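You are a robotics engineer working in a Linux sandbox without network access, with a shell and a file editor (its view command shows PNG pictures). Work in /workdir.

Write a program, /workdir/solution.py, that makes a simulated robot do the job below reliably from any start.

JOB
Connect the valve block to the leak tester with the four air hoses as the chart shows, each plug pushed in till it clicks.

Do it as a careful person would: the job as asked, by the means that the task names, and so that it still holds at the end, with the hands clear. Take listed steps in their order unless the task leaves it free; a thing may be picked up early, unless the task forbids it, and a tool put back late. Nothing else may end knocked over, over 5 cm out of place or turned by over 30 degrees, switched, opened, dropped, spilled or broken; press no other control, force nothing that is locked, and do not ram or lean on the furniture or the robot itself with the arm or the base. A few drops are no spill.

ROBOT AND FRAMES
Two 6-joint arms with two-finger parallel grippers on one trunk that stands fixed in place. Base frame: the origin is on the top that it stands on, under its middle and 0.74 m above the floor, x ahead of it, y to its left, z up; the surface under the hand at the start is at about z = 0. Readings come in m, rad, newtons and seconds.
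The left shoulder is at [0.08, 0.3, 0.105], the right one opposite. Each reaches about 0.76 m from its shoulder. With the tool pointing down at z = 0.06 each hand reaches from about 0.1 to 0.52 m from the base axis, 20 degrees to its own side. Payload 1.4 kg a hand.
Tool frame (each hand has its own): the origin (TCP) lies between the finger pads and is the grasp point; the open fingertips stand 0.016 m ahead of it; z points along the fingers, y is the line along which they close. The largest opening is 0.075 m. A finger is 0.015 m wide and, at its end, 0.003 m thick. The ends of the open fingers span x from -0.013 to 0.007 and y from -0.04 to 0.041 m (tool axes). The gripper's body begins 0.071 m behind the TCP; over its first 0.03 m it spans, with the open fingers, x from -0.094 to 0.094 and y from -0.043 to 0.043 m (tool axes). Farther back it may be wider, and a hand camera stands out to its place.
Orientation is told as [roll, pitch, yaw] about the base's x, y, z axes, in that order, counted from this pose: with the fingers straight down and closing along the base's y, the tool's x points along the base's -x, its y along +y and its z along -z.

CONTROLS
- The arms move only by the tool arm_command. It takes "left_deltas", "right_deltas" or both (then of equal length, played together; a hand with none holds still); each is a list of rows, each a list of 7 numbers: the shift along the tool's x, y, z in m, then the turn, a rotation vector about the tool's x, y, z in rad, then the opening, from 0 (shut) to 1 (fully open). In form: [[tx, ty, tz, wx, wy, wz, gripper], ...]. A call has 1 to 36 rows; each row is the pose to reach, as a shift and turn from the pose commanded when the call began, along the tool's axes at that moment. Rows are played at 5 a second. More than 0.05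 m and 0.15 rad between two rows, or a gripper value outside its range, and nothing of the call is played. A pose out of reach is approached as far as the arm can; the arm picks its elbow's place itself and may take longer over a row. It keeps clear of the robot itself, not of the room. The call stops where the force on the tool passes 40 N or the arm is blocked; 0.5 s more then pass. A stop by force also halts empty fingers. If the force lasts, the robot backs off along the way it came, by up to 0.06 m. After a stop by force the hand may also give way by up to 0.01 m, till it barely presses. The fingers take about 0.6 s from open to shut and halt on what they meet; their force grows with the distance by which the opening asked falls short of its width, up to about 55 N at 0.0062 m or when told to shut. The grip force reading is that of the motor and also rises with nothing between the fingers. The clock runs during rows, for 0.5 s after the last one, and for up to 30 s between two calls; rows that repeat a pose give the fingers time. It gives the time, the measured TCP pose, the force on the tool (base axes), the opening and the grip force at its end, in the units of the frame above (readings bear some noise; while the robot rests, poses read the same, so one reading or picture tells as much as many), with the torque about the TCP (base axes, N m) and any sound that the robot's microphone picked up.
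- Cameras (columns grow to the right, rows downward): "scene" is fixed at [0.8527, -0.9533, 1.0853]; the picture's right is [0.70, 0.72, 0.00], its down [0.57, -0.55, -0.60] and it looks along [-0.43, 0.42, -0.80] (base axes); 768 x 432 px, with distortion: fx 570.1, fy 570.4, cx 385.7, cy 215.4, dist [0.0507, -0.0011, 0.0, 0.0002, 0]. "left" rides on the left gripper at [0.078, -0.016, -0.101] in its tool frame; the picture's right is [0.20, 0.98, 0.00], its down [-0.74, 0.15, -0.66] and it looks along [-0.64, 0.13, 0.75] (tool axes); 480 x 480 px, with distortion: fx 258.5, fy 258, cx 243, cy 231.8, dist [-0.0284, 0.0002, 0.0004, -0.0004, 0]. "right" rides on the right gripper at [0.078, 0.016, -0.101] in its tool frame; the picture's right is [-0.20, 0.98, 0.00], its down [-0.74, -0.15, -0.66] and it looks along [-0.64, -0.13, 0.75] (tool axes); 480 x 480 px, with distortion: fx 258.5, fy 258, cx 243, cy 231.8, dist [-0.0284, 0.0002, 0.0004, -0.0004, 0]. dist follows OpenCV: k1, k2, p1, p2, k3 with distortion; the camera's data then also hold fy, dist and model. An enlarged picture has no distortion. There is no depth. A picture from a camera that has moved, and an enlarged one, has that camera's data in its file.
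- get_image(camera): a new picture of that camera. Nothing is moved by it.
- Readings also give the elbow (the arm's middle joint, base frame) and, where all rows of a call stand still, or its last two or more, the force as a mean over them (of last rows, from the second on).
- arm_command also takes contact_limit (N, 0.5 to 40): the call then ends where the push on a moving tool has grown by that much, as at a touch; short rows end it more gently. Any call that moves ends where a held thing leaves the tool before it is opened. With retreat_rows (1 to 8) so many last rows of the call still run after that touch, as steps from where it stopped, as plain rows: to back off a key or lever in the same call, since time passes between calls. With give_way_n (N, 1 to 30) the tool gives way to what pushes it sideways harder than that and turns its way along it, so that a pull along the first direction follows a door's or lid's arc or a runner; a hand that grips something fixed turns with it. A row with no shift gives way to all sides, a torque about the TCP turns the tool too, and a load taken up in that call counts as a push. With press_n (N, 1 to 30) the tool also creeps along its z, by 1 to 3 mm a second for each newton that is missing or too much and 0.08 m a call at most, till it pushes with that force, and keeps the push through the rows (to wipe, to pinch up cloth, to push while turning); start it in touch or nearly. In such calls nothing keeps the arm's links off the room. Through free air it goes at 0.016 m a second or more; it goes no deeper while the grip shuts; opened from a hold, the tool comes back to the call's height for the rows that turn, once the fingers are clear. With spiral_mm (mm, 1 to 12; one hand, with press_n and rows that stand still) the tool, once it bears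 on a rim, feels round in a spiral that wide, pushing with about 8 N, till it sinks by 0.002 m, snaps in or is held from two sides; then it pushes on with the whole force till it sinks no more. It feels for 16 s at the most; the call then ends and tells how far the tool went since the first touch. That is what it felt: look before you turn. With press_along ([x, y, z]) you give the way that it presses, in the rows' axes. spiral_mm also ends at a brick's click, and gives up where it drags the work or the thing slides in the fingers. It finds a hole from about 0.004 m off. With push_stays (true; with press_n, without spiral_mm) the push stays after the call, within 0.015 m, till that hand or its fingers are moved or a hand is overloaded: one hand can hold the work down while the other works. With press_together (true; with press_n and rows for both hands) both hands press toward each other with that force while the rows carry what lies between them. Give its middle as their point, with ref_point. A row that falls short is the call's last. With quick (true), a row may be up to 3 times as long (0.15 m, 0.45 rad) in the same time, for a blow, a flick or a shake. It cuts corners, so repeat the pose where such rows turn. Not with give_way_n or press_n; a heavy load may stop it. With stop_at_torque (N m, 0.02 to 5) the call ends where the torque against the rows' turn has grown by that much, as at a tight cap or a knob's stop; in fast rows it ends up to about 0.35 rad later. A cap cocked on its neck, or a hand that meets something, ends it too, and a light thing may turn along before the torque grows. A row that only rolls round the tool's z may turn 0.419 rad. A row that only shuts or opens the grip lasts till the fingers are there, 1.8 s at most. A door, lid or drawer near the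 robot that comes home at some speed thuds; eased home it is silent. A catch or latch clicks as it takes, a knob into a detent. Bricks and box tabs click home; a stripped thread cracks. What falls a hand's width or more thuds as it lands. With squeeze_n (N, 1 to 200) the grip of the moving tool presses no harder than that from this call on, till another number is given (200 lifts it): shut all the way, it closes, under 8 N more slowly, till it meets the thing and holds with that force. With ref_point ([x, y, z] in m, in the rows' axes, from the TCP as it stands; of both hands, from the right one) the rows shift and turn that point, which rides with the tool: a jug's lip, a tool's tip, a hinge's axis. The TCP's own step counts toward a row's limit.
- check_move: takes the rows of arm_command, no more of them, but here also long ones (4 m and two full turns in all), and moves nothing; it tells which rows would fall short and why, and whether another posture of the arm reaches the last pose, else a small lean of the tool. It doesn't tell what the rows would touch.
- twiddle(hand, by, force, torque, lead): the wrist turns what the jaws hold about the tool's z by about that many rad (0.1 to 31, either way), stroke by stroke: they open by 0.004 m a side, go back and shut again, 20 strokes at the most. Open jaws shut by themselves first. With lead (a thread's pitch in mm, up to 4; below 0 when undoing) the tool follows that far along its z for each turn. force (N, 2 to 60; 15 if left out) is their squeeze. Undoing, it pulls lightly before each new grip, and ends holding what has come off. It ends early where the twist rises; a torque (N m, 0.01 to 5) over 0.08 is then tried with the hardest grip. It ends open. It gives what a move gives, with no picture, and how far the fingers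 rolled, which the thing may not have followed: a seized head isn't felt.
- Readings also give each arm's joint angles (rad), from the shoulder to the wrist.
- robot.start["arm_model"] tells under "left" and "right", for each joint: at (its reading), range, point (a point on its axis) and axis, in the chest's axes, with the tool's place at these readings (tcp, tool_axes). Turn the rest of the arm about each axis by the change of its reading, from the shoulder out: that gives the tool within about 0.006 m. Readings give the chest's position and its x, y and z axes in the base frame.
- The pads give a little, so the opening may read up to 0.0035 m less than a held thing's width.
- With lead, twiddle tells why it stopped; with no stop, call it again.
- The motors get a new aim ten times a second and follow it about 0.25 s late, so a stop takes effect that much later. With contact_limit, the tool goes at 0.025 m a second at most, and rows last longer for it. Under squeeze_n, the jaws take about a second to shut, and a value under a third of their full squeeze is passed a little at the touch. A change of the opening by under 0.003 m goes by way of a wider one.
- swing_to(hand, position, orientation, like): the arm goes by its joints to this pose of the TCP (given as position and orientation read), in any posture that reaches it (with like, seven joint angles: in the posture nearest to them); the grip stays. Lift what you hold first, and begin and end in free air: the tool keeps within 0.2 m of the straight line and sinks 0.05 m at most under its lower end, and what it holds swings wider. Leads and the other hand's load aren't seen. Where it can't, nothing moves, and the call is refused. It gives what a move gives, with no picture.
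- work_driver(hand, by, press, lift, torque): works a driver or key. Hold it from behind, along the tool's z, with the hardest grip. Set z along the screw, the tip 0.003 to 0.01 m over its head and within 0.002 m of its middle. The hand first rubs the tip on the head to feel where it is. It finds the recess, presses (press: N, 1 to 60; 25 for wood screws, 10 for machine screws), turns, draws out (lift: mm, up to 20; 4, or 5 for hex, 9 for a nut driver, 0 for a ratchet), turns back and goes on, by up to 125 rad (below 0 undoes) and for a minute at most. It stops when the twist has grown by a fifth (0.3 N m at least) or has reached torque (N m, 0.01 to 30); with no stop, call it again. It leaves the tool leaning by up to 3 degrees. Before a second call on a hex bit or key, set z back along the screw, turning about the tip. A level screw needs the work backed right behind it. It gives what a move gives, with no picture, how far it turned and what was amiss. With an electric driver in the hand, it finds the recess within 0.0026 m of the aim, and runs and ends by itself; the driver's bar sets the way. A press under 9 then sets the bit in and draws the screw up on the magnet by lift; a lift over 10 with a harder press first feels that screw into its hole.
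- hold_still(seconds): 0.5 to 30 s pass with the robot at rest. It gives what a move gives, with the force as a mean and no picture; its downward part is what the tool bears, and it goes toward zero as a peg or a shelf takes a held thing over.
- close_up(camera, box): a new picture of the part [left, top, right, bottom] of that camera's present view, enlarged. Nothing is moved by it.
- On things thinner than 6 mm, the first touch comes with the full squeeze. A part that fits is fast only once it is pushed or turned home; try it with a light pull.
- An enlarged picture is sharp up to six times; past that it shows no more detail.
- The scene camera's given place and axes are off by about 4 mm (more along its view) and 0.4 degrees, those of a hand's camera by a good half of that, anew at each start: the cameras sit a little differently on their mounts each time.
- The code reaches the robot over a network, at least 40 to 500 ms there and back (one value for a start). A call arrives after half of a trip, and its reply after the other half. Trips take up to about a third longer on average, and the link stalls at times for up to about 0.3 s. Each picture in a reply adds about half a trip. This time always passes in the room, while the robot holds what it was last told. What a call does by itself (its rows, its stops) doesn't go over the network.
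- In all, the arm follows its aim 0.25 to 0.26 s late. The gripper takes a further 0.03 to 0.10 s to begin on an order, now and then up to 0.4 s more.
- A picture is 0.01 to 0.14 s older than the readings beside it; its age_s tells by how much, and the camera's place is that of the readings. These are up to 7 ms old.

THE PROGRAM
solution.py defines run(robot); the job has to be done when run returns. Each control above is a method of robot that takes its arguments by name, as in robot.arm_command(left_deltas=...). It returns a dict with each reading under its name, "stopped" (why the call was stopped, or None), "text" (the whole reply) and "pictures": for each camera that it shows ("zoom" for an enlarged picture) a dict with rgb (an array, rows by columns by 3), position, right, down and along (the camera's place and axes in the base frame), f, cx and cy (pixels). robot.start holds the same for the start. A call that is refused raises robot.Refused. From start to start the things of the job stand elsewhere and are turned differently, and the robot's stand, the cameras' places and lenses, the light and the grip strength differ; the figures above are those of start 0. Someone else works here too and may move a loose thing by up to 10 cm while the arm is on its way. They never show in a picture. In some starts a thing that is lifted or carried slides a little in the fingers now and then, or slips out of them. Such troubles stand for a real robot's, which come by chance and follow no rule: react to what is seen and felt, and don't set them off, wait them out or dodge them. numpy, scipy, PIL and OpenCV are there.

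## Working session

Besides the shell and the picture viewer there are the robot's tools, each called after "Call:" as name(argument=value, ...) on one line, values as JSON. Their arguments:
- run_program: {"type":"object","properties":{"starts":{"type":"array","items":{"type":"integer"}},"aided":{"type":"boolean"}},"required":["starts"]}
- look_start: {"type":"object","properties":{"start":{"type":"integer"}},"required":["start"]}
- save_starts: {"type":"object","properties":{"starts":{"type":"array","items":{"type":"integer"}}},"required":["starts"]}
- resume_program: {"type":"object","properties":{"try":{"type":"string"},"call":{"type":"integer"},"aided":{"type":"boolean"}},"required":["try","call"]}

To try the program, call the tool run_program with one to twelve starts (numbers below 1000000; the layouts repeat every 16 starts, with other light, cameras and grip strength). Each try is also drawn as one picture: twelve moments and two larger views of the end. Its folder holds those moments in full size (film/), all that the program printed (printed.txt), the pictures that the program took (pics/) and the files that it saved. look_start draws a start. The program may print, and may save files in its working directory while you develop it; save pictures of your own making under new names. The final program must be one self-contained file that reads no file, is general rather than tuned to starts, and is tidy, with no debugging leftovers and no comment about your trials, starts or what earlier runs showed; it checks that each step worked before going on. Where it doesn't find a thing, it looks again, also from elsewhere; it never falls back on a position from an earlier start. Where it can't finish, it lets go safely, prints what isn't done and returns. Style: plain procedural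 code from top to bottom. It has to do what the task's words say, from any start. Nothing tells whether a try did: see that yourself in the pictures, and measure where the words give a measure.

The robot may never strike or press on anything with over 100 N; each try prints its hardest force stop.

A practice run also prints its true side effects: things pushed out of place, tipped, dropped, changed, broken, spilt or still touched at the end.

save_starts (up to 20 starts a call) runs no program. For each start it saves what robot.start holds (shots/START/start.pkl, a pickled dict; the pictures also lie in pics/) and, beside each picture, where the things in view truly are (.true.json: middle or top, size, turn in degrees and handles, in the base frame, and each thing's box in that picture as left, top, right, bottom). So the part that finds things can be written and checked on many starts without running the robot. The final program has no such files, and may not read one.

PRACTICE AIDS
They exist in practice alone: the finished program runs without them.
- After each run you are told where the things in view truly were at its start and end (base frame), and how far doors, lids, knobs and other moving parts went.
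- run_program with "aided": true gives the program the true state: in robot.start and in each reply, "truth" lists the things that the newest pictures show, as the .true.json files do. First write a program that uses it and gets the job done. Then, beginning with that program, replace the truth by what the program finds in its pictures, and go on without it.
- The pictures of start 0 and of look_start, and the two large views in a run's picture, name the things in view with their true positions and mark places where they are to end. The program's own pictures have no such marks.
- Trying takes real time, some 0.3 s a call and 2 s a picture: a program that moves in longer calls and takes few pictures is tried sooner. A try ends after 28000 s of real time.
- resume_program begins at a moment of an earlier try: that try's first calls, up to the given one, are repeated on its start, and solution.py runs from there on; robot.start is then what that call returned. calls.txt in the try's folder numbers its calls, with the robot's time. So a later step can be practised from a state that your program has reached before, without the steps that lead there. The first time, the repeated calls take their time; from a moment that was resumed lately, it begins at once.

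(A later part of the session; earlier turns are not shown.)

```bash
cd /workdir/dev; ls; wc -l p*.py; cat build.sh; cat p1_geom.py p2_motion.py
```

```text
T_tester.npy
T_valve.npy
base.py
build.sh
cal.pkl
cal0.py
cal1.py
cal2.py
dbg.py
e1.py
e2.py
e3.py
e4.py
e5.py
e6.py
e7.py
e8.py
ins.py
kin.py
lab.py
lab_emb.py
layouts.pkl
lib.py
log.txt
mklabels.py
mont.py
old
old_p1.py
old_p2.py
p0_labels.py
p1_geom.py
p2_motion.py
p3_vision.py
p4_scene.py
p5_plan.py
p6_job.py
plug.py
polys.pkl
sl.sh
st.sh
step.sh
t1.py
t10.py
t11.py
t12.py
t13.py
t14.py
t15.py
t16.py
t17.py
t18.py
t19.py
t2.py
t20.py
t21.py
t22.py
t23.py
t24.py
t25.py
t26.py
t27.py
t28.py
t29.py
t3.py
t30.py
t4.py
t5.py
t6.py
t7.py
t8.py
t9.py
top.py
tr.py
unitobs.pkl
views.pkl
x.py
   93 p0_labels.py
  200 p1_geom.py
  149 p2_motion.py
  337 p3_vision.py
  114 p4_scene.py
  240 p5_plan.py
  414 p6_job.py
   63 plug.py
 1610 total
#!/bin/bash
# build.sh [extra files]: solution.py from the parts
cd /workdir/dev; cat p1_geom.py p2_motion.py p0_labels.py p3_vision.py p4_scene.py p5_plan.py p6_job.py "$@" > ../solution.py; python3 -m py_compile ../solution.py; python3 -m pyflakes ../solution.py 2>/dev/null
"""Connect the valve block to the leak tester with four air hoses, as the chart shows.

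A hand plugs in with its camera over the label strip of the unit. A plug that cannot be taken in the grip
needed for that is first laid down somewhere handier, by whichever hand reaches it.
"""
import itertools

import cv2
import numpy as np
from scipy.spatial.transform import Rotation

# ---------------------------------------------------------------- geometry

AHEAD, SIDE, UP = np.eye(3)
TOOL_DOWN = np.diag([-1.0, 1.0, -1.0])

PORT_STEP = 0.046       # between the ports of a unit; from one unit to the other it is twice that
PORT_HEIGHT = 0.045
PORT_PLACES = PORT_STEP * np.array([-1.5, -0.5, 0.5, 1.5])
PORTS = {"valve": ["FILL", "VENT", "CLAMP", "LIFT"], "tester": ["1", "2", "3", "4"]}
UNIT_PLACES = {"valve": -2.5 * PORT_STEP, "tester": 2.5 * PORT_STEP}

# What each unit fills, as low and high corners in its frame: from the middle of its ports, x out of its face.
UNIT_BOXES = {
    "valve": [((-0.11, -0.1, -0.05), (0.0, 0.1, 0.037)),
              ((-0.105, -0.085, 0.0), (-0.028, 0.085, 0.06)),
              ((-0.105, -0.085, 0.0), (-0.073, 0.085, 0.086))],
    "tester": [((-0.11, -0.1, -0.05), (0.0, 0.1, 0.037)),
               ((-0.11, -0.018, 0.0), (-0.09, 0.018, 0.204)),
               ((-0.11, -0.022, 0.153), (-0.036, 0.022, 0.204))],
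}


def unit(v):
    return np.asarray(v, float) / max(np.linalg.norm(v), 1e-12)


def wrap(angle):
    return (angle + np.pi) % (2 * np.pi) - np.pi


def level(heading):
    """Level unit vectors with these headings."""
    return np.stack([np.cos(heading), np.sin(heading), np.zeros_like(heading, float)], -1)


def heading_of(v):
    return np.arctan2(v[..., 1], v[..., 0])


def turn(vector):
    """Rotation matrix of a rotation vector."""
    return cv2.Rodrigues(np.asarray(vector, float))[0]


def turn_of(matrix):
    """Rotation vector of a rotation matrix."""
    return Rotation.from_matrix(matrix).as_rotvec()


def turns(axis, angles):
    """Rotation matrices about one axis."""
    cross, angles = np.cross(np.eye(3), axis), np.asarray(angles, float)[..., None, None]
    return np.eye(3) + np.sin(angles) * cross + (1 - np.cos(angles)) * cross @ cross


def applied(matrices, vectors):
    return (matrices @ np.asarray(vectors, float)[..., None])[..., 0]


def placed(pose, points):
    """Points given in a pose's frame. A pose is a pair: origin and axes."""
    return pose[0] + np.asarray(points, float) @ pose[1].T


def chained(frame, pose):
    return placed(frame, pose[0]), frame[1] @ pose[1]


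def relative(pose, frame):
    """The pose as seen from the frame."""
    return frame[1].T @ (pose[0] - frame[0]), frame[1].T @ pose[1]


def combinations(*values):
    """One array for each list of values, which together run through all their combinations."""
    return [grid.ravel() for grid in np.meshgrid(*values, indexing="ij")]


def camera_axes(pic):
    return np.array([pic["right"], pic["down"], pic["along"]]).T


def camera_pose(pic):
    return np.array(pic["position"]), Rotation.from_matrix(camera_axes(pic)).as_matrix()


def tool_axes(heading, pitch=0.0, roll=0.0):
    """Tool over a level line: camera side toward heading, fingers pitched that way, then rolled about the line."""
    return turns(UP, np.asarray(heading) - np.pi) @ turns(AHEAD, roll) @ turns(SIDE, pitch) @ TOOL_DOWN


# ---------------------------------------------------------------- arm model

JOINTS = [0, 1, 3, 4, 5, 6]
UPRIGHT = np.array([0, 0, 0, 0, np.pi / 2, 0])      # joint angles with the arm and the tool straight up
LIMIT_MARGIN = 0.015
STRAIGHTEST_ELBOW = 0.58
ELBOW_RESERVE = np.array([0, 0, 0.06, 0, 0, 0])     # left out of plans, for corrections


def arm_model(start, hand):
    given = start["arm_model"][hand]
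    chest = np.array(start["chest position"])
    low, high = np.array(given["range"])[JOINTS].T
    arm = {"at": np.array(given["at"])[JOINTS], "low": low + LIMIT_MARGIN, "high": high - LIMIT_MARGIN,
           "points": np.array(given["point"])[JOINTS] + chest,
           "axes": np.array([unit(given["axis"][j]) for j in JOINTS]),
           "tcp": np.array(given["tcp"]) + chest, "camera": [0.078, 0.016 if hand == "right" else -0.016, -0.101],
           "tool": Rotation.from_matrix(np.array(given["tool_axes"]).T).as_matrix()}
    arm["low"][2] = STRAIGHTEST_ELBOW
    arm["tcp"], arm["tool"], arm["points"], arm["axes"] = forward(arm, UPRIGHT)
    arm["at"] = UPRIGHT
    return arm


def forward(arm, q):
    """TCP, tool axes, and a point on and the axis of each joint, for one or many sets of joint angles."""
    q = np.asarray(q, float)
    R, shift = np.broadcast_to(np.eye(3), q.shape[:-1] + (3, 3)), np.zeros(3)
    points, axes = [], []
    for k, (point, axis) in enumerate(zip(arm["points"], arm["axes"])):
        points.append(R @ point + shift)
        axes.append(R @ axis)
        R = R @ turns(axis, q[..., k] - arm["at"][k])
        shift = points[-1] - R @ point
    return R @ arm["tcp"] + shift, R @ arm["tool"], np.stack(points, -2), np.stack(axes, -2)


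def inverse(arm, position, R):
    """Joint angles for one or many poses, limits aside. Out of reach, the elbow comes out straight."""
    base, shoulder, elbow, pitch_joint, yaw_joint, roll_joint = arm["points"]
    wrist_up = np.r_[roll_joint[:2], yaw_joint[2]]
    R = R @ arm["tool"].T
    wrist = position - R @ (arm["tcp"] - wrist_up) - base
    azimuth = heading_of(wrist)
    R = turns(UP, -azimuth) @ R
    pitch = np.arctan2(R[..., 0, 2], R[..., 2, 2]) % (2 * np.pi)
    yaw, roll = -np.arcsin(np.clip(R[..., 1, 2], -1, 1)), np.arctan2(R[..., 1, 0], R[..., 1, 1])
    upper, fore, hand, offset = [v[2] + 1j * v[0] for v in (elbow - shoulder, pitch_joint - elbow,
                                                           wrist_up - pitch_joint, shoulder - base)]
    reach = wrist[..., 2] + 1j * np.hypot(wrist[..., 0], wrist[..., 1]) - offset - hand * np.exp(1j * pitch)
    cosine = (np.abs(reach) ** 2 - abs(upper) ** 2 - abs(fore) ** 2) / (2 * abs(upper * fore))
    bend = np.arccos(np.clip(cosine, -1, 1)) - np.angle(fore / upper)
    lean = np.angle(reach / (upper + fore * np.exp(1j * bend)))
    signs = np.sign(arm["axes"][range(6), [2, 1, 1, 1, 0, 2]])
    return arm["at"] + signs * np.stack([azimuth, lean, bend, pitch - lean - bend, yaw, roll], -1)


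def slack(arm, q):
    """By how much the joint nearest to a limit stays inside it."""
    return np.minimum(q - arm["low"], arm["high"] - q).min(-1)


def fingertip_drop(R, opening):
    """How far the lowest corner of the fingers' ends lies below the TCP."""
    return np.maximum(-0.006 * R[..., 2, 0], 0.004 * R[..., 2, 0]) + (opening / 2 + 0.002) * np.abs(R[..., 2, 1]) \
        - 0.016 * R[..., 2, 2]


def arm_spheres(arm, q, opening):
    """Centres and radii of spheres that cover the arm."""
    tcp, tool, points, axes = forward(arm, q)
    half, hand = opening / 2, [arm["camera"] + [0.019], [0.04, 0, -0.118, 0.018], [-0.044, 0, -0.13, 0.035]]
    for side in (-1, 1):
        hand += [[0.001, side * half, 0.011, 0.005], [-0.001, side * (half + 0.002), -0.005, 0.007],
                 [-0.002, side * (half + 0.005), -0.02, 0.008], [-0.028, side * (half + 0.005), -0.024, 0.008]]
        hand += [[x, side * (half + 0.019), z, 0.011] for x, z in
                 ((-0.004, -0.042), (-0.004, -0.062), (-0.045, -0.05), (-0.085, -0.065))]
        hand += [[x, side * 0.03, -0.088, 0.016] for x in (-0.008, -0.045, -0.08)]
    hand = np.array(hand)
    shoulder, elbow, pitch_joint, yaw_joint = (points[..., k:k + 1, :] for k in (1, 2, 3, 4))
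    centres = [tcp[..., None, :] + hand[:, :3] @ np.swapaxes(tool, -1, -2),
               shoulder + (elbow - shoulder) * np.linspace(0.3, 1, 8)[:, None],
               elbow + (pitch_joint - elbow) * np.linspace(0.15, 1, 7)[:, None],
               yaw_joint + axes[..., 4:5, :] * np.array([[-0.04], [0.0], [0.04]])]
    return np.concatenate(centres, -2), np.r_[hand[:, 3], [0.06] * 8, [0.05] * 7, [0.04] * 3]


def clearance(arm, q, opening, boxes):
    """Least distance of the arm from the boxes (frame, low corner, high corner) and, fingers aside, the bench."""
    centres, radii = arm_spheres(arm, q, opening)
    least = np.min((centres[..., 2] - radii)[..., radii > 0.0075], axis=-1)
    for frame, low, high in boxes:
        local = (centres - frame[0]) @ frame[1]
        outside = np.maximum(np.maximum(low - local, local - high), 0)
        least = np.minimum(least, np.min(np.linalg.norm(outside, axis=-1) - radii, axis=-1))
    return least


# ---------------------------------------------------------------- motion

HANDS = ("left", "right")
FULL_OPENING = 0.075
JOINT_STIFFNESS = np.array([80.0, 80.0, 80.0, 10.0, 10.0, 10.0])
JOINT_PLAY = np.array([0.008, 0.024, 0.015, 0.018, 0.016, 0.020])   # how far friction lets each joint trail
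PARKED = np.array([0, -0.55, 1.95, 1.45, np.pi / 2, 0])


def make_bot(robot):
    """The robot and what is known of it and of the bench.

    For each hand, "q" holds the joint angles as read and "aim" as commanded. "model" turns them into the poses
    of readings and commands, "arm" into true poses, such as "pose".
    """
    start = robot.start
    bot = {"robot": robot, "reading": start, "clicks": 0, "q": {}, "aim": {}, "pose": {},
           "row": None, "chart": None, "done": {}, "scene shift": np.zeros(3),
           "model": {hand: arm_model(start, hand) for hand in HANDS},
           "arm": {hand: arm_model(start, hand) for hand in HANDS},
           "mount": {hand: relative(read_pose(start, hand), camera_pose(start["pictures"][hand])) for hand in HANDS},
           "opening": {hand: FULL_OPENING for hand in HANDS},
           "lag": {hand: np.array([-JOINT_PLAY, JOINT_PLAY]) for hand in HANDS}}
    for hand in HANDS:
        note_pose(bot, hand, read_pose(start, hand))
    return bot


def read_pose(reading, hand):
    R = Rotation.from_euler("xyz", reading[hand + "_orientation"]).as_matrix() @ TOOL_DOWN
    return np.array(reading[hand + "_position"]), R


def note_pose(bot, hand, pose):
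    bot["q"][hand] = inverse(bot["model"][hand], *pose)
    bot["pose"][hand] = forward(bot["arm"][hand], bot["q"][hand])[:2]


def call(bot, control, **arguments):
    reply = getattr(bot["robot"], control)(**arguments)
    if "right_position" in reply:
        bot["reading"] = reply
        for hand in HANDS:
            note_pose(bot, hand, read_pose(reply, hand))
    heard = [line for line in reply["text"].splitlines() if line.startswith("heard")]
    bot["clicks"] += any("snap" in line or "click" in line for line in heard)
    return reply


def reset_aim(bot, hand):
    """Make the commanded pose known again: the rows of arm_command count from it."""
    position, R = read_pose(bot["reading"], hand)
    bot["aim"][hand] = inverse(bot["model"][hand], position, R)
    try:
        call(bot, "swing_to", hand=hand, position=position.tolist(), like=bot["reading"][hand + "_joint angles"],
             orientation=Rotation.from_matrix(R @ TOOL_DOWN).as_euler("xyz").tolist())
    except bot["robot"].Refused:
        pass


def play(bot, hand, steps, opening=None):
    """Command these joint angles, one set a row. Returns whether all of them were played."""
    if opening is not None:
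        bot["opening"][hand] = opening
    model, grip = bot["model"][hand], float(np.clip(bot["opening"][hand] / FULL_OPENING, 0, 1))
    for first in range(0, len(steps), 36):
        part, start = steps[first:first + 36], forward(model, bot["aim"][hand])[:2]
        moves = [relative(forward(model, q)[:2], start) for q in part]
        reply = call(bot, "arm_command",
                     **{hand + "_deltas": [[*shift.tolist(), *turn_of(R).tolist(), grip] for shift, R in moves]})
        if reply["stopped"] or "out of reach" in reply["text"]:
            reset_aim(bot, hand)
            return False
        bot["aim"][hand] = part[-1]
    return True


def play_route(bot, hand, route, opening=None):
    """Go through the joint angles, in rows short enough to be accepted."""
    model, steps = bot["model"][hand], [bot["aim"][hand]]
    for goal in np.clip(route, model["low"] - ELBOW_RESERVE, model["high"]):
        for count in range(2, 100):
            leg = np.linspace(steps[-1], goal, count)
            tcp, R = forward(model, leg)[:2]
            cosines = (np.sum(R[1:] * R[:-1], axis=(1, 2)) - 1) / 2
            if np.linalg.norm(np.diff(tcp, axis=0), axis=1).max() < 0.048 and cosines.min() > np.cos(0.145):
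                break
        steps += list(leg[1:])
    return play(bot, hand, steps[1:], opening)


def straight_route(arm, start, goal, step):
    """Joint angles along the straight line from one pose to another."""
    spin = turn_of(goal[1] @ start[1].T)
    count = int(max(1, np.ceil(np.linalg.norm(goal[0] - start[0]) / step), np.ceil(np.linalg.norm(spin) / 0.13)))
    return [inverse(arm, start[0] + (goal[0] - start[0]) * s, turn(spin * s) @ start[1])
            for s in np.arange(1, count + 1) / count]


def set_opening(bot, hand, opening):
    play(bot, hand, [bot["aim"][hand]], opening)
    return bot["reading"][hand + "_opening"]


def nudge(bot, hand, position, R, step=0.01, learn=True):
    """Short straight move to a pose. Each joint is led by as much as it was last seen to trail."""
    lag, route = bot["lag"][hand], straight_route(bot["arm"][hand], bot["pose"][hand], (position, R), step)
    change = route[-1] - bot["q"][hand]
    moving, way = np.abs(change) > 0.0015, (change > 0).astype(int)
    lead = np.where(moving, lag[way, range(6)], bot["aim"][hand] - bot["q"][hand])
    done = play_route(bot, hand, [q + lead for q in route + route[-1:]])
    if done and learn:
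        usual = (2 * way - 1) * JOINT_PLAY
        trail = np.clip(bot["aim"][hand] - bot["q"][hand], usual - JOINT_PLAY, usual + JOINT_PLAY)
        lag[way[moving], np.flatnonzero(moving)] = trail[moving]
    return done


def lean(arm, q, point, force):
    """Joint angles to command so that the soft arm, resting at q, pushes with that force at that point."""
    _, _, points, axes = forward(arm, q)
    return q + np.cross(axes, point - points) @ force / JOINT_STIFFNESS


def travel(bot, hand, goal, opening=None):
    """Go to these joint angles through free air, by the shortest of many routes that keeps off everything."""
    arm, random = bot["arm"][hand], np.random.default_rng(0)
    start, daring = bot["aim"][hand], np.linspace(0, 1, 240)[:, None, None]
    shares = (1 - daring) * [[1 / 3], [2 / 3]] + daring * np.sort(random.uniform(size=(240, 2, 6)), axis=1)
    detours = daring * random.uniform([-0.2, -0.8, -0.5, -0.3, 0, 0], [0.2, 0.1, 0.4, 0.3, 0, 0], (240, 2, 6))
    vias = np.clip(start + (goal - start) * shares + detours, arm["low"], arm["high"])
    corners = np.concatenate([start + 0 * daring, vias, goal + 0 * daring], axis=1)
    q = np.array([np.interp(np.linspace(0, 3, 28), range(4), weights) for weights in np.eye(4)]).T @ corners
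    tcp = forward(arm, q)[0]
    clear = clearance(arm, q, max(opening or 0, bot["opening"][hand], PLUG_WIDTH), obstacles(bot))
    clear = np.minimum(clear, tcp[..., 2] - 0.04)
    wanted = np.minimum(0.035, np.minimum(*[clear[0, k] + 0.25 * np.linalg.norm(tcp - tcp[0, k], axis=-1)
                                            for k in (0, -1)]))
    length = np.linalg.norm(np.diff(tcp, axis=1), axis=-1).sum(1) + 0.1 * np.abs(np.diff(q, axis=1)).max(-1).sum(1)
    best = np.argmin(length + 30 * np.maximum(wanted - clear, 0).max(1))
    if clear[best].min() < min(0, *clear[0, [0, -1]]) - 0.003:
        return False
    return play_route(bot, hand, corners[best, 1:], opening)


def park(bot, hand):
    return np.abs(bot["aim"][hand] - PARKED).max() < 0.05 or travel(bot, hand, PARKED)
```

```bash
cd /workdir/dev; cat p5_plan.py
```

```text
# ---------------------------------------------------------------- planning

PLUG_WIDTH = 0.015
HOSE_WIDTH = 0.0065
HOSE_REACH = 0.48       # how far from its fastened end the free end of a hose is laid
FACE_AHEAD = 0.016      # of the TCP, for the front face of a well gripped plug
GRIP_PITCH = 0.06
RELEASE_OPENING = 0.024
STAND_OFF = 0.04        # of a plug's tip before its port
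HOVER = 0.05
PUSH = 18.0
PLUG_BOXES = [((0.0, -0.0075, -0.0075), (0.045, 0.0075, 0.0075)), ((0.045, -0.005, -0.015), (0.085, 0.005, 0.003))]
CHART_BOX = ((-0.21, -0.171, 0.0), (0.21, 0.129, 0.02))
MAP_CELL = 0.002
MAP_AREA = np.array([[-0.1, -0.56], [0.37, 0.56]])      # where hoses are looked for, in the frame of the row


def shortfall(value, wanted):
    """0 where the value is as large as wanted, rising to 1 as it falls to zero."""
    return np.maximum(1 - value / wanted, 0) ** 2


def unit_pose(bot, name):
    return placed(bot["row"], SIDE * UNIT_PLACES[name]), bot["row"][1]


def port_pose(pose, index):
    return placed(pose, SIDE * PORT_PLACES[index]), pose[1]


def obstacles(bot):
    """Boxes round the chart, the units, and the plugs that are in with the first stretch of their hoses."""
    boxes = [(unit_pose(bot, name), *np.array(box)) for name in PORTS for box in UNIT_BOXES[name]] if bot["row"] else []
    boxes += [(port_pose(unit_pose(bot, name), index), *np.array(box))
              for name, index in bot["done"] for box in PLUG_BOXES]
    if bot["chart"]:
        boxes.append((bot["chart"], *np.array(CHART_BOX)))
    return boxes


def usual_tip(pitch):
    """Where the tip of a well gripped plug lies in the tool's frame."""
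    return np.array([FACE_AHEAD, 0, 0.009]) + PLUG_TIP * np.array([np.cos(pitch), 0, np.sin(pitch)])


def plugging_pose(port, tip, pitch, roll, gap):
    """Tool pose that brings a plug's tip, given in the tool's frame, that far in front of a port."""
    R = port[1] @ tool_axes(np.pi, pitch, roll)
    return placed(port, AHEAD * gap) - R @ tip, R


def plan_plugging(bot, hand, name, index, pitch):
    """Cost and roll about the port's axis of the best way to push in a plug gripped at that pitch, or None."""
    arm, port, rolls = bot["arm"][hand], port_pose(unit_pose(bot, name), index), np.radians(np.arange(-37.5, 31, 2.5))
    far, home = (inverse(arm, *plugging_pose(port, usual_tip(pitch), pitch, rolls, gap))
                 for gap in (STAND_OFF, -PLUG_TIP))
    room = np.minimum(slack(arm, far), slack(arm, home))
    headroom = slack(arm, lean(arm, home, port[0], port[1] @ AHEAD * -PUSH)) + 0.15
    clear = clearance(arm, np.array([far, home]), RELEASE_OPENING, obstacles(bot)).min(0) + 0.003
    cost = shortfall(room, 0.35) + shortfall(headroom, 0.3) + shortfall(clear, 0.012) + rolls ** 2
    cost[(room < 0.05) | (headroom < 0) | (clear < 0)] = np.inf
    return (cost.min(), rolls[cost.argmin()]) if np.isfinite(cost.min()) else None


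def bench_pose(centre, R, opening):
    """Place of the TCP at which the fingers stand on the bench on both sides of centre."""
    ahead = FACE_AHEAD - PLUG_BODY / 2
    depth = (fingertip_drop(R, opening) - centre[..., 2] + ahead * R[..., 2, 0]) / -R[..., 2, 2]
    return centre - R[..., 0] * ahead - R[..., 2] * depth[..., None]


def on_map(bot, layer, points):
    """Values of a layer of the bench's map at the points."""
    return sample(layer, (((points - bot["row"][0]) @ bot["row"][1])[..., :2] - MAP_AREA[0]) / MAP_CELL)


def other_hoses(bot, colour):
    return np.max([layer for other, layer in bot["map"].items() if other != colour], axis=0)


def hose_spots(bot, plug):
    """Spots of the hose behind a plug, as things to grip."""
    layer, spots = cv2.GaussianBlur(bot["map"][plug["colour"]], (0, 0), 1), []
    heading, bends = plug["heading"], np.radians(np.arange(-30, 31, 3))
    point = (plug["centre"] - level(heading) * 0.02) * [1, 1, 0] + UP * HOSE_WIDTH / 2
    for behind in np.arange(0.03, 0.17, 0.01):
        shown = on_map(bot, layer, point - level(heading + bends)[:, None] * np.linspace(0.005, 0.02, 6)[:, None])
        shown = shown.mean(1) - 0.2 * np.abs(bends)
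        if shown.max() < 0.15:
            break
        heading += bends[shown.argmax()]
        point = point - level(heading) * 0.01
        spots.append(dict(plug, centre=point, heading=heading, width=HOSE_WIDTH, behind=behind))
    return spots[1::2]


def plan_grip(bot, hand, thing, for_plugging):
    """The best way to take a thing (a plug, or a spot of a hose) off the bench, or None."""
    arm, is_plug = bot["arm"][hand], thing["width"] == PLUG_WIDTH
    if for_plugging:
        choices = [0], np.radians(np.arange(-25, 26, 5)), [GRIP_PITCH], np.radians(np.arange(-20, 21, 5))
    else:
        rolls = np.arange(-35, 36, 5) if is_plug else np.arange(-15, 16, 5)
        choices = [0, np.pi], np.radians(np.arange(-40, 41, 10)), np.radians(np.arange(-35, 36, 5)), np.radians(rolls)
    flip, askew, pitch, roll, play = combinations(*choices, [0.009, 0.016])
    R = tool_axes(thing["heading"] + flip + askew, pitch, roll)
    opening = thing["width"] / np.cos(askew) + 0.018 * np.abs(np.tan(askew)) + play
    position = bench_pose(thing["centre"], R, opening)
    q, above = inverse(arm, position, R), inverse(arm, position + UP * HOVER, R)
    room = np.minimum(slack(arm, q), slack(arm, above) + 0.1)
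    cost = (askew / 0.45) ** 2 + (roll / 0.4) ** 2 + (pitch / 0.6) ** 2 + 2 * shortfall(room, 0.25) + 0.4 * (play < 0.01)
    best = [k for k in np.argsort(cost) if room[k] > 0.1][:600]
    if not best:
        return None
    boxes, clear = obstacles(bot), np.zeros(len(best))
    for size in np.unique(opening[best]):
        same = opening[best] == size
        clear[same] = clearance(arm, np.array([q[best][same], above[best][same]]), size, boxes).min(0)
    along, across = combinations(np.linspace(-0.008, 0.008, 5), np.linspace(-1, 1, 15))
    towards = heading_of(R[best, :, 1])[:, None]
    spots = thing["centre"] + level(towards) * (across * (opening[best, None] / 2 + 0.004))[..., None] \
        + level(towards + np.pi / 2) * along[:, None]
    crowding = np.minimum(8 * on_map(bot, other_hoses(bot, thing["colour"]), spots).mean(1), 1)
    cost = np.where(clear > 0.002, cost[best] + 2 * shortfall(clear, 0.015) + 4 * crowding, np.inf)
    if not np.isfinite(cost.min()):
        return None
    k = best[cost.argmin()]
    return {"hand": hand, "thing": thing, "cost": cost.min(), "pose": (position[k], R[k]),
            "opening": opening[k], "flip": flip[k], "pitch": pitch[k]}


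def settled(bot, colour, centre, heading):
    """Where a plug comes to rest when it is let go of, and whether it can be laid there at all.

    A hose that is fastened at its other end springs back a little and turns the plug.
    """
    for (name, index), fastened in bot["done"].items():
        if fastened == colour:
            chord = (centre - placed(port_pose(unit_pose(bot, name), index), AHEAD * 0.05)) * [1, 1, 0]
            length, bearing = np.linalg.norm(chord, axis=-1), heading_of(chord)
            natural = bearing + np.sign(chord @ bot["row"][1][:, 1]) * (2.36 - 3.3 * length)
            spring = 0.055 * np.clip((0.48 - length) / 0.2, 0, 1)
            possible = (length < HOSE_REACH) & (length > 0.1) & (np.abs(wrap(heading - natural)) < 1.3)
            return centre + level(bearing) * spring[:, None], natural, possible
    return centre, heading, np.ones(len(centre), bool)


def handy_places(bot, job):
    """Centres and headings at which to lay a plug so that it can be taken for the job, and how awkward each is."""
    name, index, colour = job
    x, y, heading = combinations(np.arange(0.04, 0.24, 0.02), np.arange(-0.36, 0.47, 0.015),
                                 np.radians(np.arange(0, 360, 20)))
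    centre = placed(bot["row"], np.c_[x, y, 0 * x + PLUG_HEIGHT - PORT_HEIGHT])
    rest, pointing, possible = settled(bot, colour, centre, heading)
    R, cost = tool_axes(pointing, GRIP_PITCH), np.full(len(x), np.inf)
    for hand in HANDS:
        arm, plugging = bot["arm"][hand], plan_plugging(bot, hand, name, index, GRIP_PITCH)
        if plugging:
            q = inverse(arm, rest + UP * 0.009, R)
            fits = possible & (slack(arm, q) > 0.1)
            clear = clearance(arm, q[fits], RELEASE_OPENING, obstacles(bot))
            awkward = plugging[0] + 2 * shortfall(slack(arm, q[fits]), 0.4) + 3 * shortfall(clear, 0.025)
            cost[fits] = np.minimum(cost[fits], np.where(clear > 0.005, awkward, np.inf))
    free = cv2.distanceTransform((other_hoses(bot, colour) < 0.3).astype(np.uint8), cv2.DIST_L2, 3) * MAP_CELL
    for place, way in ((centre, heading), (rest, pointing)):
        axis = place[:, None] + level(way)[:, None] * np.linspace(-0.025, 0.025, 6)[:, None]
        cost += 1.5 * shortfall(on_map(bot, free, axis).min(1), 0.035)
    cost += 0.15 * wrap(heading - pointing) ** 2 + 2 * shortfall(((rest - bot["row"][0]) @ bot["row"][1])[:, 0], 0.11)
    return [values[np.isfinite(cost)] for values in (centre, heading, cost)]


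def plan_laying(bot, grip, places):
    """Cost and tool pose of the best way to lay the gripped thing so that its plug lies at one of the places."""
    arm, thing = bot["arm"][grip["hand"]], grip["thing"]
    k, roll, tilt = combinations(np.argsort(places[2])[:2000], np.radians([-36, -18, 0, 18, 36]),
                                 [-0.5, -0.25, 0, 0.25])
    centre, heading, cost = (values[k] for values in places)
    R = tool_axes(heading + grip["flip"], grip["pitch"] + tilt, roll)
    spot = centre - level(heading) * thing["behind"]
    position = bench_pose(spot, R, thing["width"]) + UP * (0.004 + 0.02 * np.abs(tilt[:, None]))
    q, above = inverse(arm, position, R), inverse(arm, position + UP * HOVER, R)
    room, way = np.minimum(slack(arm, q), slack(arm, above) + 0.05), np.linalg.norm(spot - thing["centre"], axis=1)
    cost = cost + shortfall(room, 0.2) + 0.8 * roll ** 2 + 2 * tilt ** 2 + 2 * way + 2 * shortfall(way, 0.04) \
        + 0.15 * wrap(heading - thing["heading"]) ** 2
    trailing = (thing["centre"] - spot) @ level(thing["heading"]) >= 0.8 * thing["behind"]
    best = np.argsort(cost)
    best = best[((room > 0.05) & (trailing | (thing["behind"] == 0)))[best]][:1500]
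    if not len(best):
        return None
    clear = clearance(arm, np.array([q[best], above[best]]), RELEASE_OPENING, obstacles(bot)).min(0)
    cost = np.where(clear > 0.005, cost[best] + 2 * shortfall(clear, 0.015), np.inf)
    k = best[cost.argmin()]
    return (cost.min(), (position[k], R[k])) if np.isfinite(cost.min()) else None


def plug_for(bot, job):
    """The loose plug that is to go into the job's port, or None where it was not seen."""
    name, _, colour = job
    plugs = bot["plugs"][colour]
    if colour in bot["done"].values():
        return plugs[0] if plugs else None
    towards = [np.sign(UNIT_PLACES[name]) * (plug["centre"] - bot["row"][0]) @ bot["row"][1][:, 1] for plug in plugs[:2]]
    return plugs[np.argmax(towards)] if len(plugs) > 1 or sum(towards) > 0 else None


def postponement(job, jobs):
    """The cost of doing a job before others.

    The valve's ends go first, so that no finished loop can shove a loose hose off the bench. The tester's ports
    follow from the valve's side on, which leaves room in front of it for plugs that must change hands.
    """
    if job[0] == "valve":
        return 0.25 * sum(3 - index for name, index, colour in jobs if name == "tester" and colour == job[2])
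    return 4 * sum(name == "valve" or index < job[1] for name, index, _ in jobs)


def plan_step(bot, jobs, tries):
    """What to do next: the job, the way ("plug in", "move plug" or "move hose"), the grip and where to lay it."""
    best, places = (np.inf, None), {}
    options = [(extra + postponement(job, jobs) + 1.2 * tries.count((job, way)), job, way)
               for way, extra in (("plug in", 0), ("move plug", 1.8), ("move hose", 3.5)) for job in jobs]
    for base, job, way in sorted(options):
        plug = plug_for(bot, job)
        if plug is None or base > best[0]:
            continue
        for hand, thing in itertools.product(HANDS, hose_spots(bot, plug) if way == "move hose" else [plug]):
            grip = plan_grip(bot, hand, thing, way == "plug in")
            cost = base + grip["cost"] + 8 * thing["behind"] if grip else np.inf
            if cost >= best[0]:
                continue
            if way == "plug in":
                then = plan_plugging(bot, hand, *job[:2], GRIP_PITCH)
            else:
                places[job] = places.get(job) or handy_places(bot, job)
                then = plan_laying(bot, grip, places[job])
            if then and cost + then[0] / 2 < best[0]:
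                best = (cost + then[0] / 2, (job, way, grip, then[1]))
    return best[1]
```

```bash
cd /workdir/dev; cat p6_job.py
```

```text
# ---------------------------------------------------------------- looking round

LOOKOUT = np.array([0, -0.1, 1.3, 1.4, np.pi / 2, 0])      # a posture high over everything on the bench


def viewpoints(bot):
    """The scene camera, then each hand's camera at one place after another."""
    yield "scene"
    yield "scene"
    for hand in HANDS[::-1]:
        for swing, twist in ((0, 2), (-0.6, 2), (-1.2, 2), (-1.2, -2), (-0.6, -2), (0, -2), (0.6, -2), (0, 0)):
            if travel(bot, hand, LOOKOUT + [swing, 0, 0, 0, 0, twist]):
                yield hand
        park(bot, hand)


def locate_units(bot):
    for camera in viewpoints(bot):
        row = find_row(bot, camera)
        if row:
            shift, bot["row"] = levelled(bot["picture"], row)
            bot["scene shift"] = bot["scene shift"] + shift * (camera == "scene")
            return True
    return False


def learn_wiring(bot):
    """The jobs (unit, port, colour) that the chart gives, or None."""
    for camera in viewpoints(bot):
        chart, wiring = read_chart(bot, camera)
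        bot["chart"] = chart if wiring else bot["chart"] or chart
        if wiring:
            return sorted((name, ports[name], colour) for colour, ports in wiring.items() for name in PORTS)
    return None


def calibrate(bot, hand):
    """Learn from a look at a label by how much each joint truly stands off its reading."""
    arm = bot["arm"][hand]
    plans = [(plan_plugging(bot, hand, name, index, 0), name, index) for name in PORTS for index in range(4)]
    for (_, roll), name, index in sorted(plan for plan in plans if plan[0])[:3]:
        origin, axes = unit_pose(bot, name)
        position, R = plugging_pose(port_pose((origin, axes), index), usual_tip(0), 0, roll, 0.012)
        seen = travel(bot, hand, inverse(arm, position + UP * 0.04, R), RELEASE_OPENING) \
            and find_label(look(bot, hand), name, (origin + UP * 0.008, axes), position)
        if seen:
            tcp, R, points, joint_axes = forward(arm, bot["q"][hand])
            true = chained((origin, axes), relative((tcp, R), seen))
            J = np.c_[np.cross(joint_axes, tcp - points), 0.17 * joint_axes]
            miss = np.r_[true[0] - tcp, 0.17 * turn_of(true[1] @ R.T)]
            arm["at"] = arm["at"] - np.linalg.solve(J @ J.T + 0.08 ** 2 * np.eye(6), J @ miss)
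            break
    park(bot, hand)


def hidden(bot, pic, points):
    """Which of the points lie behind a known thing, as the picture sees them."""
    return np.any([behind_box((pic["position"] - origin) @ axes, (points - origin) @ axes, low - 0.005, high + 0.005)
                   for (origin, axes), low, high in obstacles(bot)], axis=0)


def plugs_among(bot, pic, image, places, colour):
    """The loose plugs at any of the places, best first; image tells where the picture shows their colour."""
    pixels = project(pic, places)
    likely = in_view(pic, pixels) & (sample(image, pixels) > 0.4)
    for name, index in (port for port, fastened in bot["done"].items() if fastened == colour):
        plug = placed(port_pose(unit_pose(bot, name), index), AHEAD * 0.015)
        likely &= np.linalg.norm(pixels - project(pic, plug), axis=-1) > 0.035 * pixels_per_metre(pic, plug)
    places = places[likely]
    return [{"score": score, "centre": centre, "heading": heading, "colour": colour, "width": PLUG_WIDTH, "behind": 0}
            for score, centre, heading in find_plugs(pic, image, places[~hidden(bot, pic, places)])]


def survey(bot, camera):
    """Find the loose plugs, and map where the hoses lie."""
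    pic = look(bot, camera)
    if camera == "scene":
        bot["chart"] = search_chart(pic) or bot["chart"]
    cells = placed(bot["row"], bench_grid(*MAP_AREA, 0.004 - PORT_HEIGHT, MAP_CELL))
    bot["map"] = {colour: np.zeros(cells.shape[:2], np.float32) for colour in COLOURS}
    found = []
    for half in (cells[:len(cells) // 2 + 20], cells[len(cells) // 2 - 20:]):
        zoom = zoom_on(bot, camera, pic, half[::20, ::20].reshape(-1, 3))
        pixels = project(zoom, cells)
        seen = in_view(zoom, pixels) & ~hidden(bot, zoom, cells)
        for colour, image in colour_maps(zoom).items():
            bot["map"][colour] = np.maximum(bot["map"][colour], sample(image, pixels) * seen)
            found += plugs_among(bot, zoom, image, half + UP * (PLUG_HEIGHT - 0.004), colour)
    bot["plugs"] = {colour: [] for colour in COLOURS}
    for plug in sorted(found, key=lambda plug: -plug["score"]):
        known = bot["plugs"][plug["colour"]]
        if all(np.linalg.norm(plug["centre"] - other["centre"]) > 0.02 for other in known):
            known.append(plug)


def sight(bot, hand, thing, radius):
    """The thing as the hand's camera sees it within radius of where it is expected, or None."""
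    pic, centre = look(bot, hand), thing["centre"]
    image = colour_maps(pic)[thing["colour"]]
    if thing["width"] == PLUG_WIDTH:
        places = bench_grid(centre - radius, centre + radius, PLUG_HEIGHT, 0.002)
        plugs = [plug for plug in plugs_among(bot, pic, image, places, thing["colour"]) if plug["score"] > 0.62]
        return max(plugs, key=lambda plug: plug["score"] - 2 * np.linalg.norm(plug["centre"] - centre), default=None)
    bend, aside = combinations(np.radians(np.arange(-24, 25, 4)), np.arange(-radius, radius, 0.001))
    along, across = combinations(np.linspace(-0.012, 0.012, 9), np.linspace(-0.004, 0.004, 5))
    headings = thing["heading"] + bend
    centres = centre + level(thing["heading"] + np.pi / 2) * aside[:, None]
    strips = centres[:, None] + level(headings)[:, None] * along[:, None] \
        + level(headings + np.pi / 2)[:, None] * across[:, None]
    shown = sample(image, project(pic, strips)).mean(1) - 2 * np.abs(aside)
    return dict(thing, centre=centres[shown.argmax()], heading=headings[shown.argmax()]) if shown.max() > 0.3 else None


def gripped_plug(bot, hand, colour):
    """The gripped plug's tip in the tool's frame, its pitch and how far its face stands ahead of the TCP, or None."""
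    pic = zoom_on(bot, hand, bot["robot"].start["pictures"][hand], placed(
        read_pose(bot["robot"].start, hand), box_corners((-0.018, -0.022, 0.003), (0.038, 0.022, 0.012))))
    tool = bot["pose"][hand]
    plug, share = find_held_plug(pic, tool, -GRIP_PITCH)
    body, tip = sample(colour_maps(pic)[colour], project(pic, placed(chained(tool, plug), [
        [[-0.003, side, -0.007] for side in (-0.002, 0, 0.002)], [[ahead, 0, 0] for ahead in (0.009, 0.012, 0.014)]])))
    if share < 0.4 or body.mean() < 0.25 or tip.min() > 0.4:
        return None
    ray = plug[0] - bot["arm"][hand]["camera"]
    ahead = plug[0][0] + ray[0] / ray[2] * (0.0095 - plug[0][2])
    return placed(plug, AHEAD * PLUG_TIP), np.arcsin(plug[1][2, 0]), ahead


# ---------------------------------------------------------------- handling

AIM_OFFSETS = 0.001 * np.array([[0, 0, 0.8], [0, 0, 2.2], [0, 1.4, 0.8], [0, -1.4, 0.8], [0, 0, -0.8]])
CARRY_HEIGHT = 0.07


def holds(bot, hand, width):
    return width - 0.003 < bot["reading"][hand + "_opening"] < width + 0.0025


def rise(bot, hand, height=HOVER):
    position, R = bot["pose"][hand]
    return nudge(bot, hand, position + UP * height, R, 0.02, learn=False)


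def grip_on_bench(bot, hand, position, R, width):
    """Lower the hand till its fingers touch the bench, and shut them. Returns whether they hold that width."""
    if not nudge(bot, hand, position, R, 0.005, learn=False):
        return False
    sinking = inverse(bot["arm"][hand], position - UP * 0.005, R) - inverse(bot["arm"][hand], position, R)
    for _ in range(4):
        height = bot["pose"][hand][0][2]
        if not play_route(bot, hand, [bot["aim"][hand] + sinking]):
            return False
        if bot["pose"][hand][0][2] > height - 0.002:
            break
    set_opening(bot, hand, 0.0 if width == PLUG_WIDTH else width - 0.005)
    return holds(bot, hand, width)


def take(bot, grip):
    """Go to the thing, centre the hand over it by its camera, and grip it."""
    hand, thing, (position, R) = grip["hand"], grip["thing"], grip["pose"]
    arm = bot["arm"][hand]
    if not travel(bot, hand, inverse(arm, position + UP * HOVER, R), grip["opening"]):
        return False
    for radius in (0.05, 0.02, 0.015):
        seen = sight(bot, hand, thing, radius)
        if seen is None:
            return False
        twist = wrap(2 * (seen["heading"] - thing["heading"])) / 2
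        options = turns(UP, twist * np.linspace(1, 0, 5)) @ R
        places = bench_pose(seen["centre"], options, grip["opening"])
        fits = slack(arm, inverse(arm, places, options) + ELBOW_RESERVE / 2) > 0.02
        if not fits.any():
            return False
        thing, position, R = seen, places[fits.argmax()], options[fits.argmax()]
        if clearance(arm, inverse(arm, position, R), grip["opening"], obstacles(bot)) < -0.015:
            return False
        if radius < 0.05 and np.linalg.norm((position - bot["pose"][hand][0])[:2]) < 0.003:
            break
        if not nudge(bot, hand, position + UP * 0.022, R, 0.015):
            return False
    return grip_on_bench(bot, hand, position, R, thing["width"])


def settle_grip(bot, hand, job):
    """Check how the plug lies in the fingers, and grip it anew till that suits. Returns what gripped_plug does."""
    name, index, colour = job
    for again in (True, True, False):
        held = gripped_plug(bot, hand, colour)
        if held is None:
            return None
        _, pitch, ahead = held
        plugging = plan_plugging(bot, hand, name, index, pitch)
        if plugging and (plugging[0] < 0.8 or not again) and 0.011 < ahead < 0.023:
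            return held
        centre = placed(bot["pose"][hand], [ahead - PLUG_BODY / 2, 0, 0.009]) * [1, 1, 0] + UP * PLUG_HEIGHT
        R = bot["pose"][hand][1] @ turns(SIDE, GRIP_PITCH - pitch)
        position = bench_pose(centre, R, RELEASE_OPENING)
        if not again:
            return None
        set_opening(bot, hand, RELEASE_OPENING)
        if not (nudge(bot, hand, position + UP * 0.008, R, 0.005) and grip_on_bench(bot, hand, position, R, PLUG_WIDTH)):
            return None


def lay_down(bot, hand, position, R, width):
    """Carry what the hand holds to that pose on the bench, and let go of it there."""
    above = inverse(bot["arm"][hand], position + UP * HOVER, R)
    carried = rise(bot, hand, CARRY_HEIGHT) and travel(bot, hand, above)
    if carried and holds(bot, hand, width) and nudge(bot, hand, position + UP * 0.012, R, 0.015):
        nudge(bot, hand, position, R, 0.005, learn=False)
    set_opening(bot, hand, width + 0.012)


def sight_port(bot, task):
    """Bring the task's port up to date from the unit's label. Returns whether that was seen."""
    pic = look(bot, task["hand"])
    seen = find_label(pic, task["name"], task["unit"], bot["pose"][task["hand"]][0])
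    if seen:
        task["unit"], task["port"] = seen, port_pose(seen, task["index"])
    return bool(seen)


def tip_place(bot, task):
    """Where the plug's tip is, from the point that is aimed at and along the port's axes."""
    return (placed(bot["pose"][task["hand"]], task["tip"]) - task["port"][0]) @ task["port"][1] - task["offset"]


def pose_at(task, gap):
    """Tool pose that puts the plug's tip that far in front of the port."""
    port = placed(task["port"], task["offset"]), task["port"][1]
    return plugging_pose(port, task["tip"], task["pitch"], task["roll"], gap)


def draw_near(bot, task):
    """Approach the unit till its label comes into view."""
    return any(nudge(bot, task["hand"], *pose_at(task, gap)) and sight_port(bot, task) for gap in (0.022, 0.012, 0.004))


def line_up(bot, task):
    """Bring the plug's tip before the middle of the port, and then up to it."""
    hand = task["hand"]
    for gap in (0.008, 0.004, 0.003, 0.003):
        if not nudge(bot, hand, *pose_at(task, gap)):
            return False
        sight_port(bot, task)
        miss = tip_place(bot, task)
        if miss[0] < 0.006 and np.linalg.norm(miss[1:]) < 0.0012:
            break
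    done = nudge(bot, hand, *pose_at(task, -0.002), 0.004, learn=False)
    task["lead"] = bot["aim"][hand] - bot["q"][hand]
    return done


def bear(bot, task, q, force):
    """Rest at these joint angles and push along the port's axis; below zero it pulls. Returns tip_place."""
    point, axes = task["port"]
    play_route(bot, task["hand"], [lean(bot["arm"][task["hand"]], q, point, axes @ AHEAD * -force)] * 2)
    sight_port(bot, task)
    return tip_place(bot, task)


def joints_at(bot, task, gap):
    return inverse(bot["arm"][task["hand"]], *pose_at(task, gap))


def resting(bot, hand):
    """Joint angles to command so that the arm stays where it is without pushing."""
    return bot["q"][hand] + bot["lag"][hand].mean(0)


def edge_to_middle(bot, task):
    """Rest the tip lightly on the unit's face, and edge it toward the point aimed at till it is there or sinks in."""
    for _ in range(8):
        miss = bear(bot, task, joints_at(bot, task, -0.004) + task["lead"], 2)
        off = np.linalg.norm(miss[1:])
        if miss[0] < -0.0035 or off < 0.0008:
            break
        position, R = pose_at(task, -0.004)
        step = task["port"][1] @ (miss * [0, -1, -1]) / off * np.clip(off, 0.0015, 0.003)
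        task["lead"] += inverse(bot["arm"][task["hand"]], position + step, R) - joints_at(bot, task, -0.004)


def push_home(bot, task):
    """Push the plug in till it clicks, and try it with a light pull. Returns whether it is fast."""
    hand, clicks = task["hand"], bot["clicks"]
    for task["offset"] in AIM_OFFSETS:
        edge_to_middle(bot, task)
        for force in (3, 7, 11, 15, 19, 23):
            gap = bear(bot, task, joints_at(bot, task, -PLUG_TIP) + task["lead"], force)[0]
            if bot["clicks"] > clicks or (force > 10 and gap > -0.005):
                break
        if bot["clicks"] > clicks or gap < -0.005 or not holds(bot, hand, PLUG_WIDTH):
            break
    gap = bear(bot, task, resting(bot, hand), 0)[0]
    if bot["clicks"] == clicks and gap > 0.002 - PLUG_TIP:
        return False
    home = resting(bot, hand)
    if bear(bot, task, home, -6 if bot["clicks"] > clicks else -12)[0] > gap + 0.003:
        return False
    play_route(bot, hand, [home])
    return True


def back_off(bot, task):
    """Draw the plug straight out of the port and clear of it."""
    gap = tip_place(bot, task)[0]
    for force in (-4, -8, -12, -16):
        if gap < -0.001:
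            gap = bear(bot, task, joints_at(bot, task, gap + 0.005) + bot["lag"][task["hand"]].mean(0), force)[0]
    nudge(bot, task["hand"], *pose_at(task, 0.032), learn=False)


def plug_in(bot, hand, job, held):
    """Carry the gripped plug to its port and push it in. Returns whether it is fast there."""
    name, index, colour = job
    expected = unit_pose(bot, name)
    task = {"hand": hand, "name": name, "index": index, "unit": expected, "port": port_pose(expected, index),
            "tip": held[0], "pitch": held[1], "roll": plan_plugging(bot, hand, name, index, held[1])[1],
            "offset": AIM_OFFSETS[0]}
    position, R = pose_at(task, STAND_OFF)
    if not (rise(bot, hand, CARRY_HEIGHT) and travel(bot, hand, inverse(bot["arm"][hand], position + UP * 0.025, R))):
        return False
    for _ in range(3):
        held = holds(bot, hand, PLUG_WIDTH) and gripped_plug(bot, hand, colour)
        plugging = held and 0.009 < held[2] < 0.026 and plan_plugging(bot, hand, name, index, held[1])
        if not plugging:
            return False
        task.update(tip=held[0], pitch=held[1], roll=plugging[1], offset=AIM_OFFSETS[0])
        found = draw_near(bot, task)
        if found and line_up(bot, task) and push_home(bot, task):
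            return True
        back_off(bot, task)
        if not found:
            break
    return False


def leave_plug(bot, hand):
    """Let go of a plug that is in, and draw the fingers off it."""
    set_opening(bot, hand, RELEASE_OPENING)
    position, R = bot["pose"][hand]
    nudge(bot, hand, position - R[:, 2] * 0.025 + UP * 0.015 + bot["row"][1] @ AHEAD * 0.015, R, learn=False)


def put_back(bot, grip, job):
    """After a step that failed, lay down what the hand still holds where it is handy."""
    hand, width = grip["hand"], grip["thing"]["width"]
    if bot["pose"][hand][0][2] > 0.035 and bot["opening"][hand] < width and holds(bot, hand, width):
        position, R = bot["pose"][hand]
        thing = dict(grip["thing"], centre=position * [1, 1, 0], heading=heading_of(R[:, 0]) - grip["flip"])
        laying = plan_laying(bot, dict(grip, thing=thing), handy_places(bot, job))
        lay_down(bot, hand, *(laying[1] if laying else grip["pose"]), width)
    else:
        set_opening(bot, hand, max(bot["reading"][hand + "_opening"], width) + 0.009)


def do_step(bot, job, way, grip, laying):
    """Returns whether the step worked. It ends with the hand empty and parked."""
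    hand = grip["hand"]
    worked = take(bot, grip)
    if worked and way == "plug in":
        held = settle_grip(bot, hand, job)
        worked = bool(held) and plug_in(bot, hand, job, held)
    if not worked:
        put_back(bot, grip, job)
        rise(bot, hand)
    elif way == "plug in":
        bot["done"][job[:2]] = job[2]
        leave_plug(bot, hand)
    else:
        lay_down(bot, hand, *laying, grip["thing"]["width"])
        rise(bot, hand)
    park(bot, hand)
    return worked


def next_step(bot, jobs, tries):
    for camera in viewpoints(bot):
        survey(bot, camera)
        step = plan_step(bot, jobs, tries)
        if step:
            return step
    return None


def run(robot):
    bot = make_bot(robot)
    for hand in HANDS:
        reset_aim(bot, hand)
        play_route(bot, hand, [bot["aim"][hand] - [0, 0.4, 0, 0, 0, 0]])
        park(bot, hand)
    jobs = locate_units(bot) and learn_wiring(bot)
    if not jobs:
        print("Not done: no hose is connected; the", "chart" if bot["row"] else "units", "could not be made out.")
        return
    for hand in HANDS:
        calibrate(bot, hand)
    tries = []
    while jobs and len(tries) < 40:
        step = next_step(bot, jobs, tries)
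        if step is None:
            break
        for hand in HANDS:
            park(bot, hand)
        tries.append(step[:2])
        do_step(bot, *step)
        jobs = [job for job in jobs if job[:2] not in bot["done"]]
    for hand in HANDS:
        park(bot, hand)
    for name, index, colour in jobs:
        print(f"Not done: the {colour} hose is not in port {PORTS[name][index]} of the {name}.")
    if not jobs:
        print("All four hoses are connected.")
```

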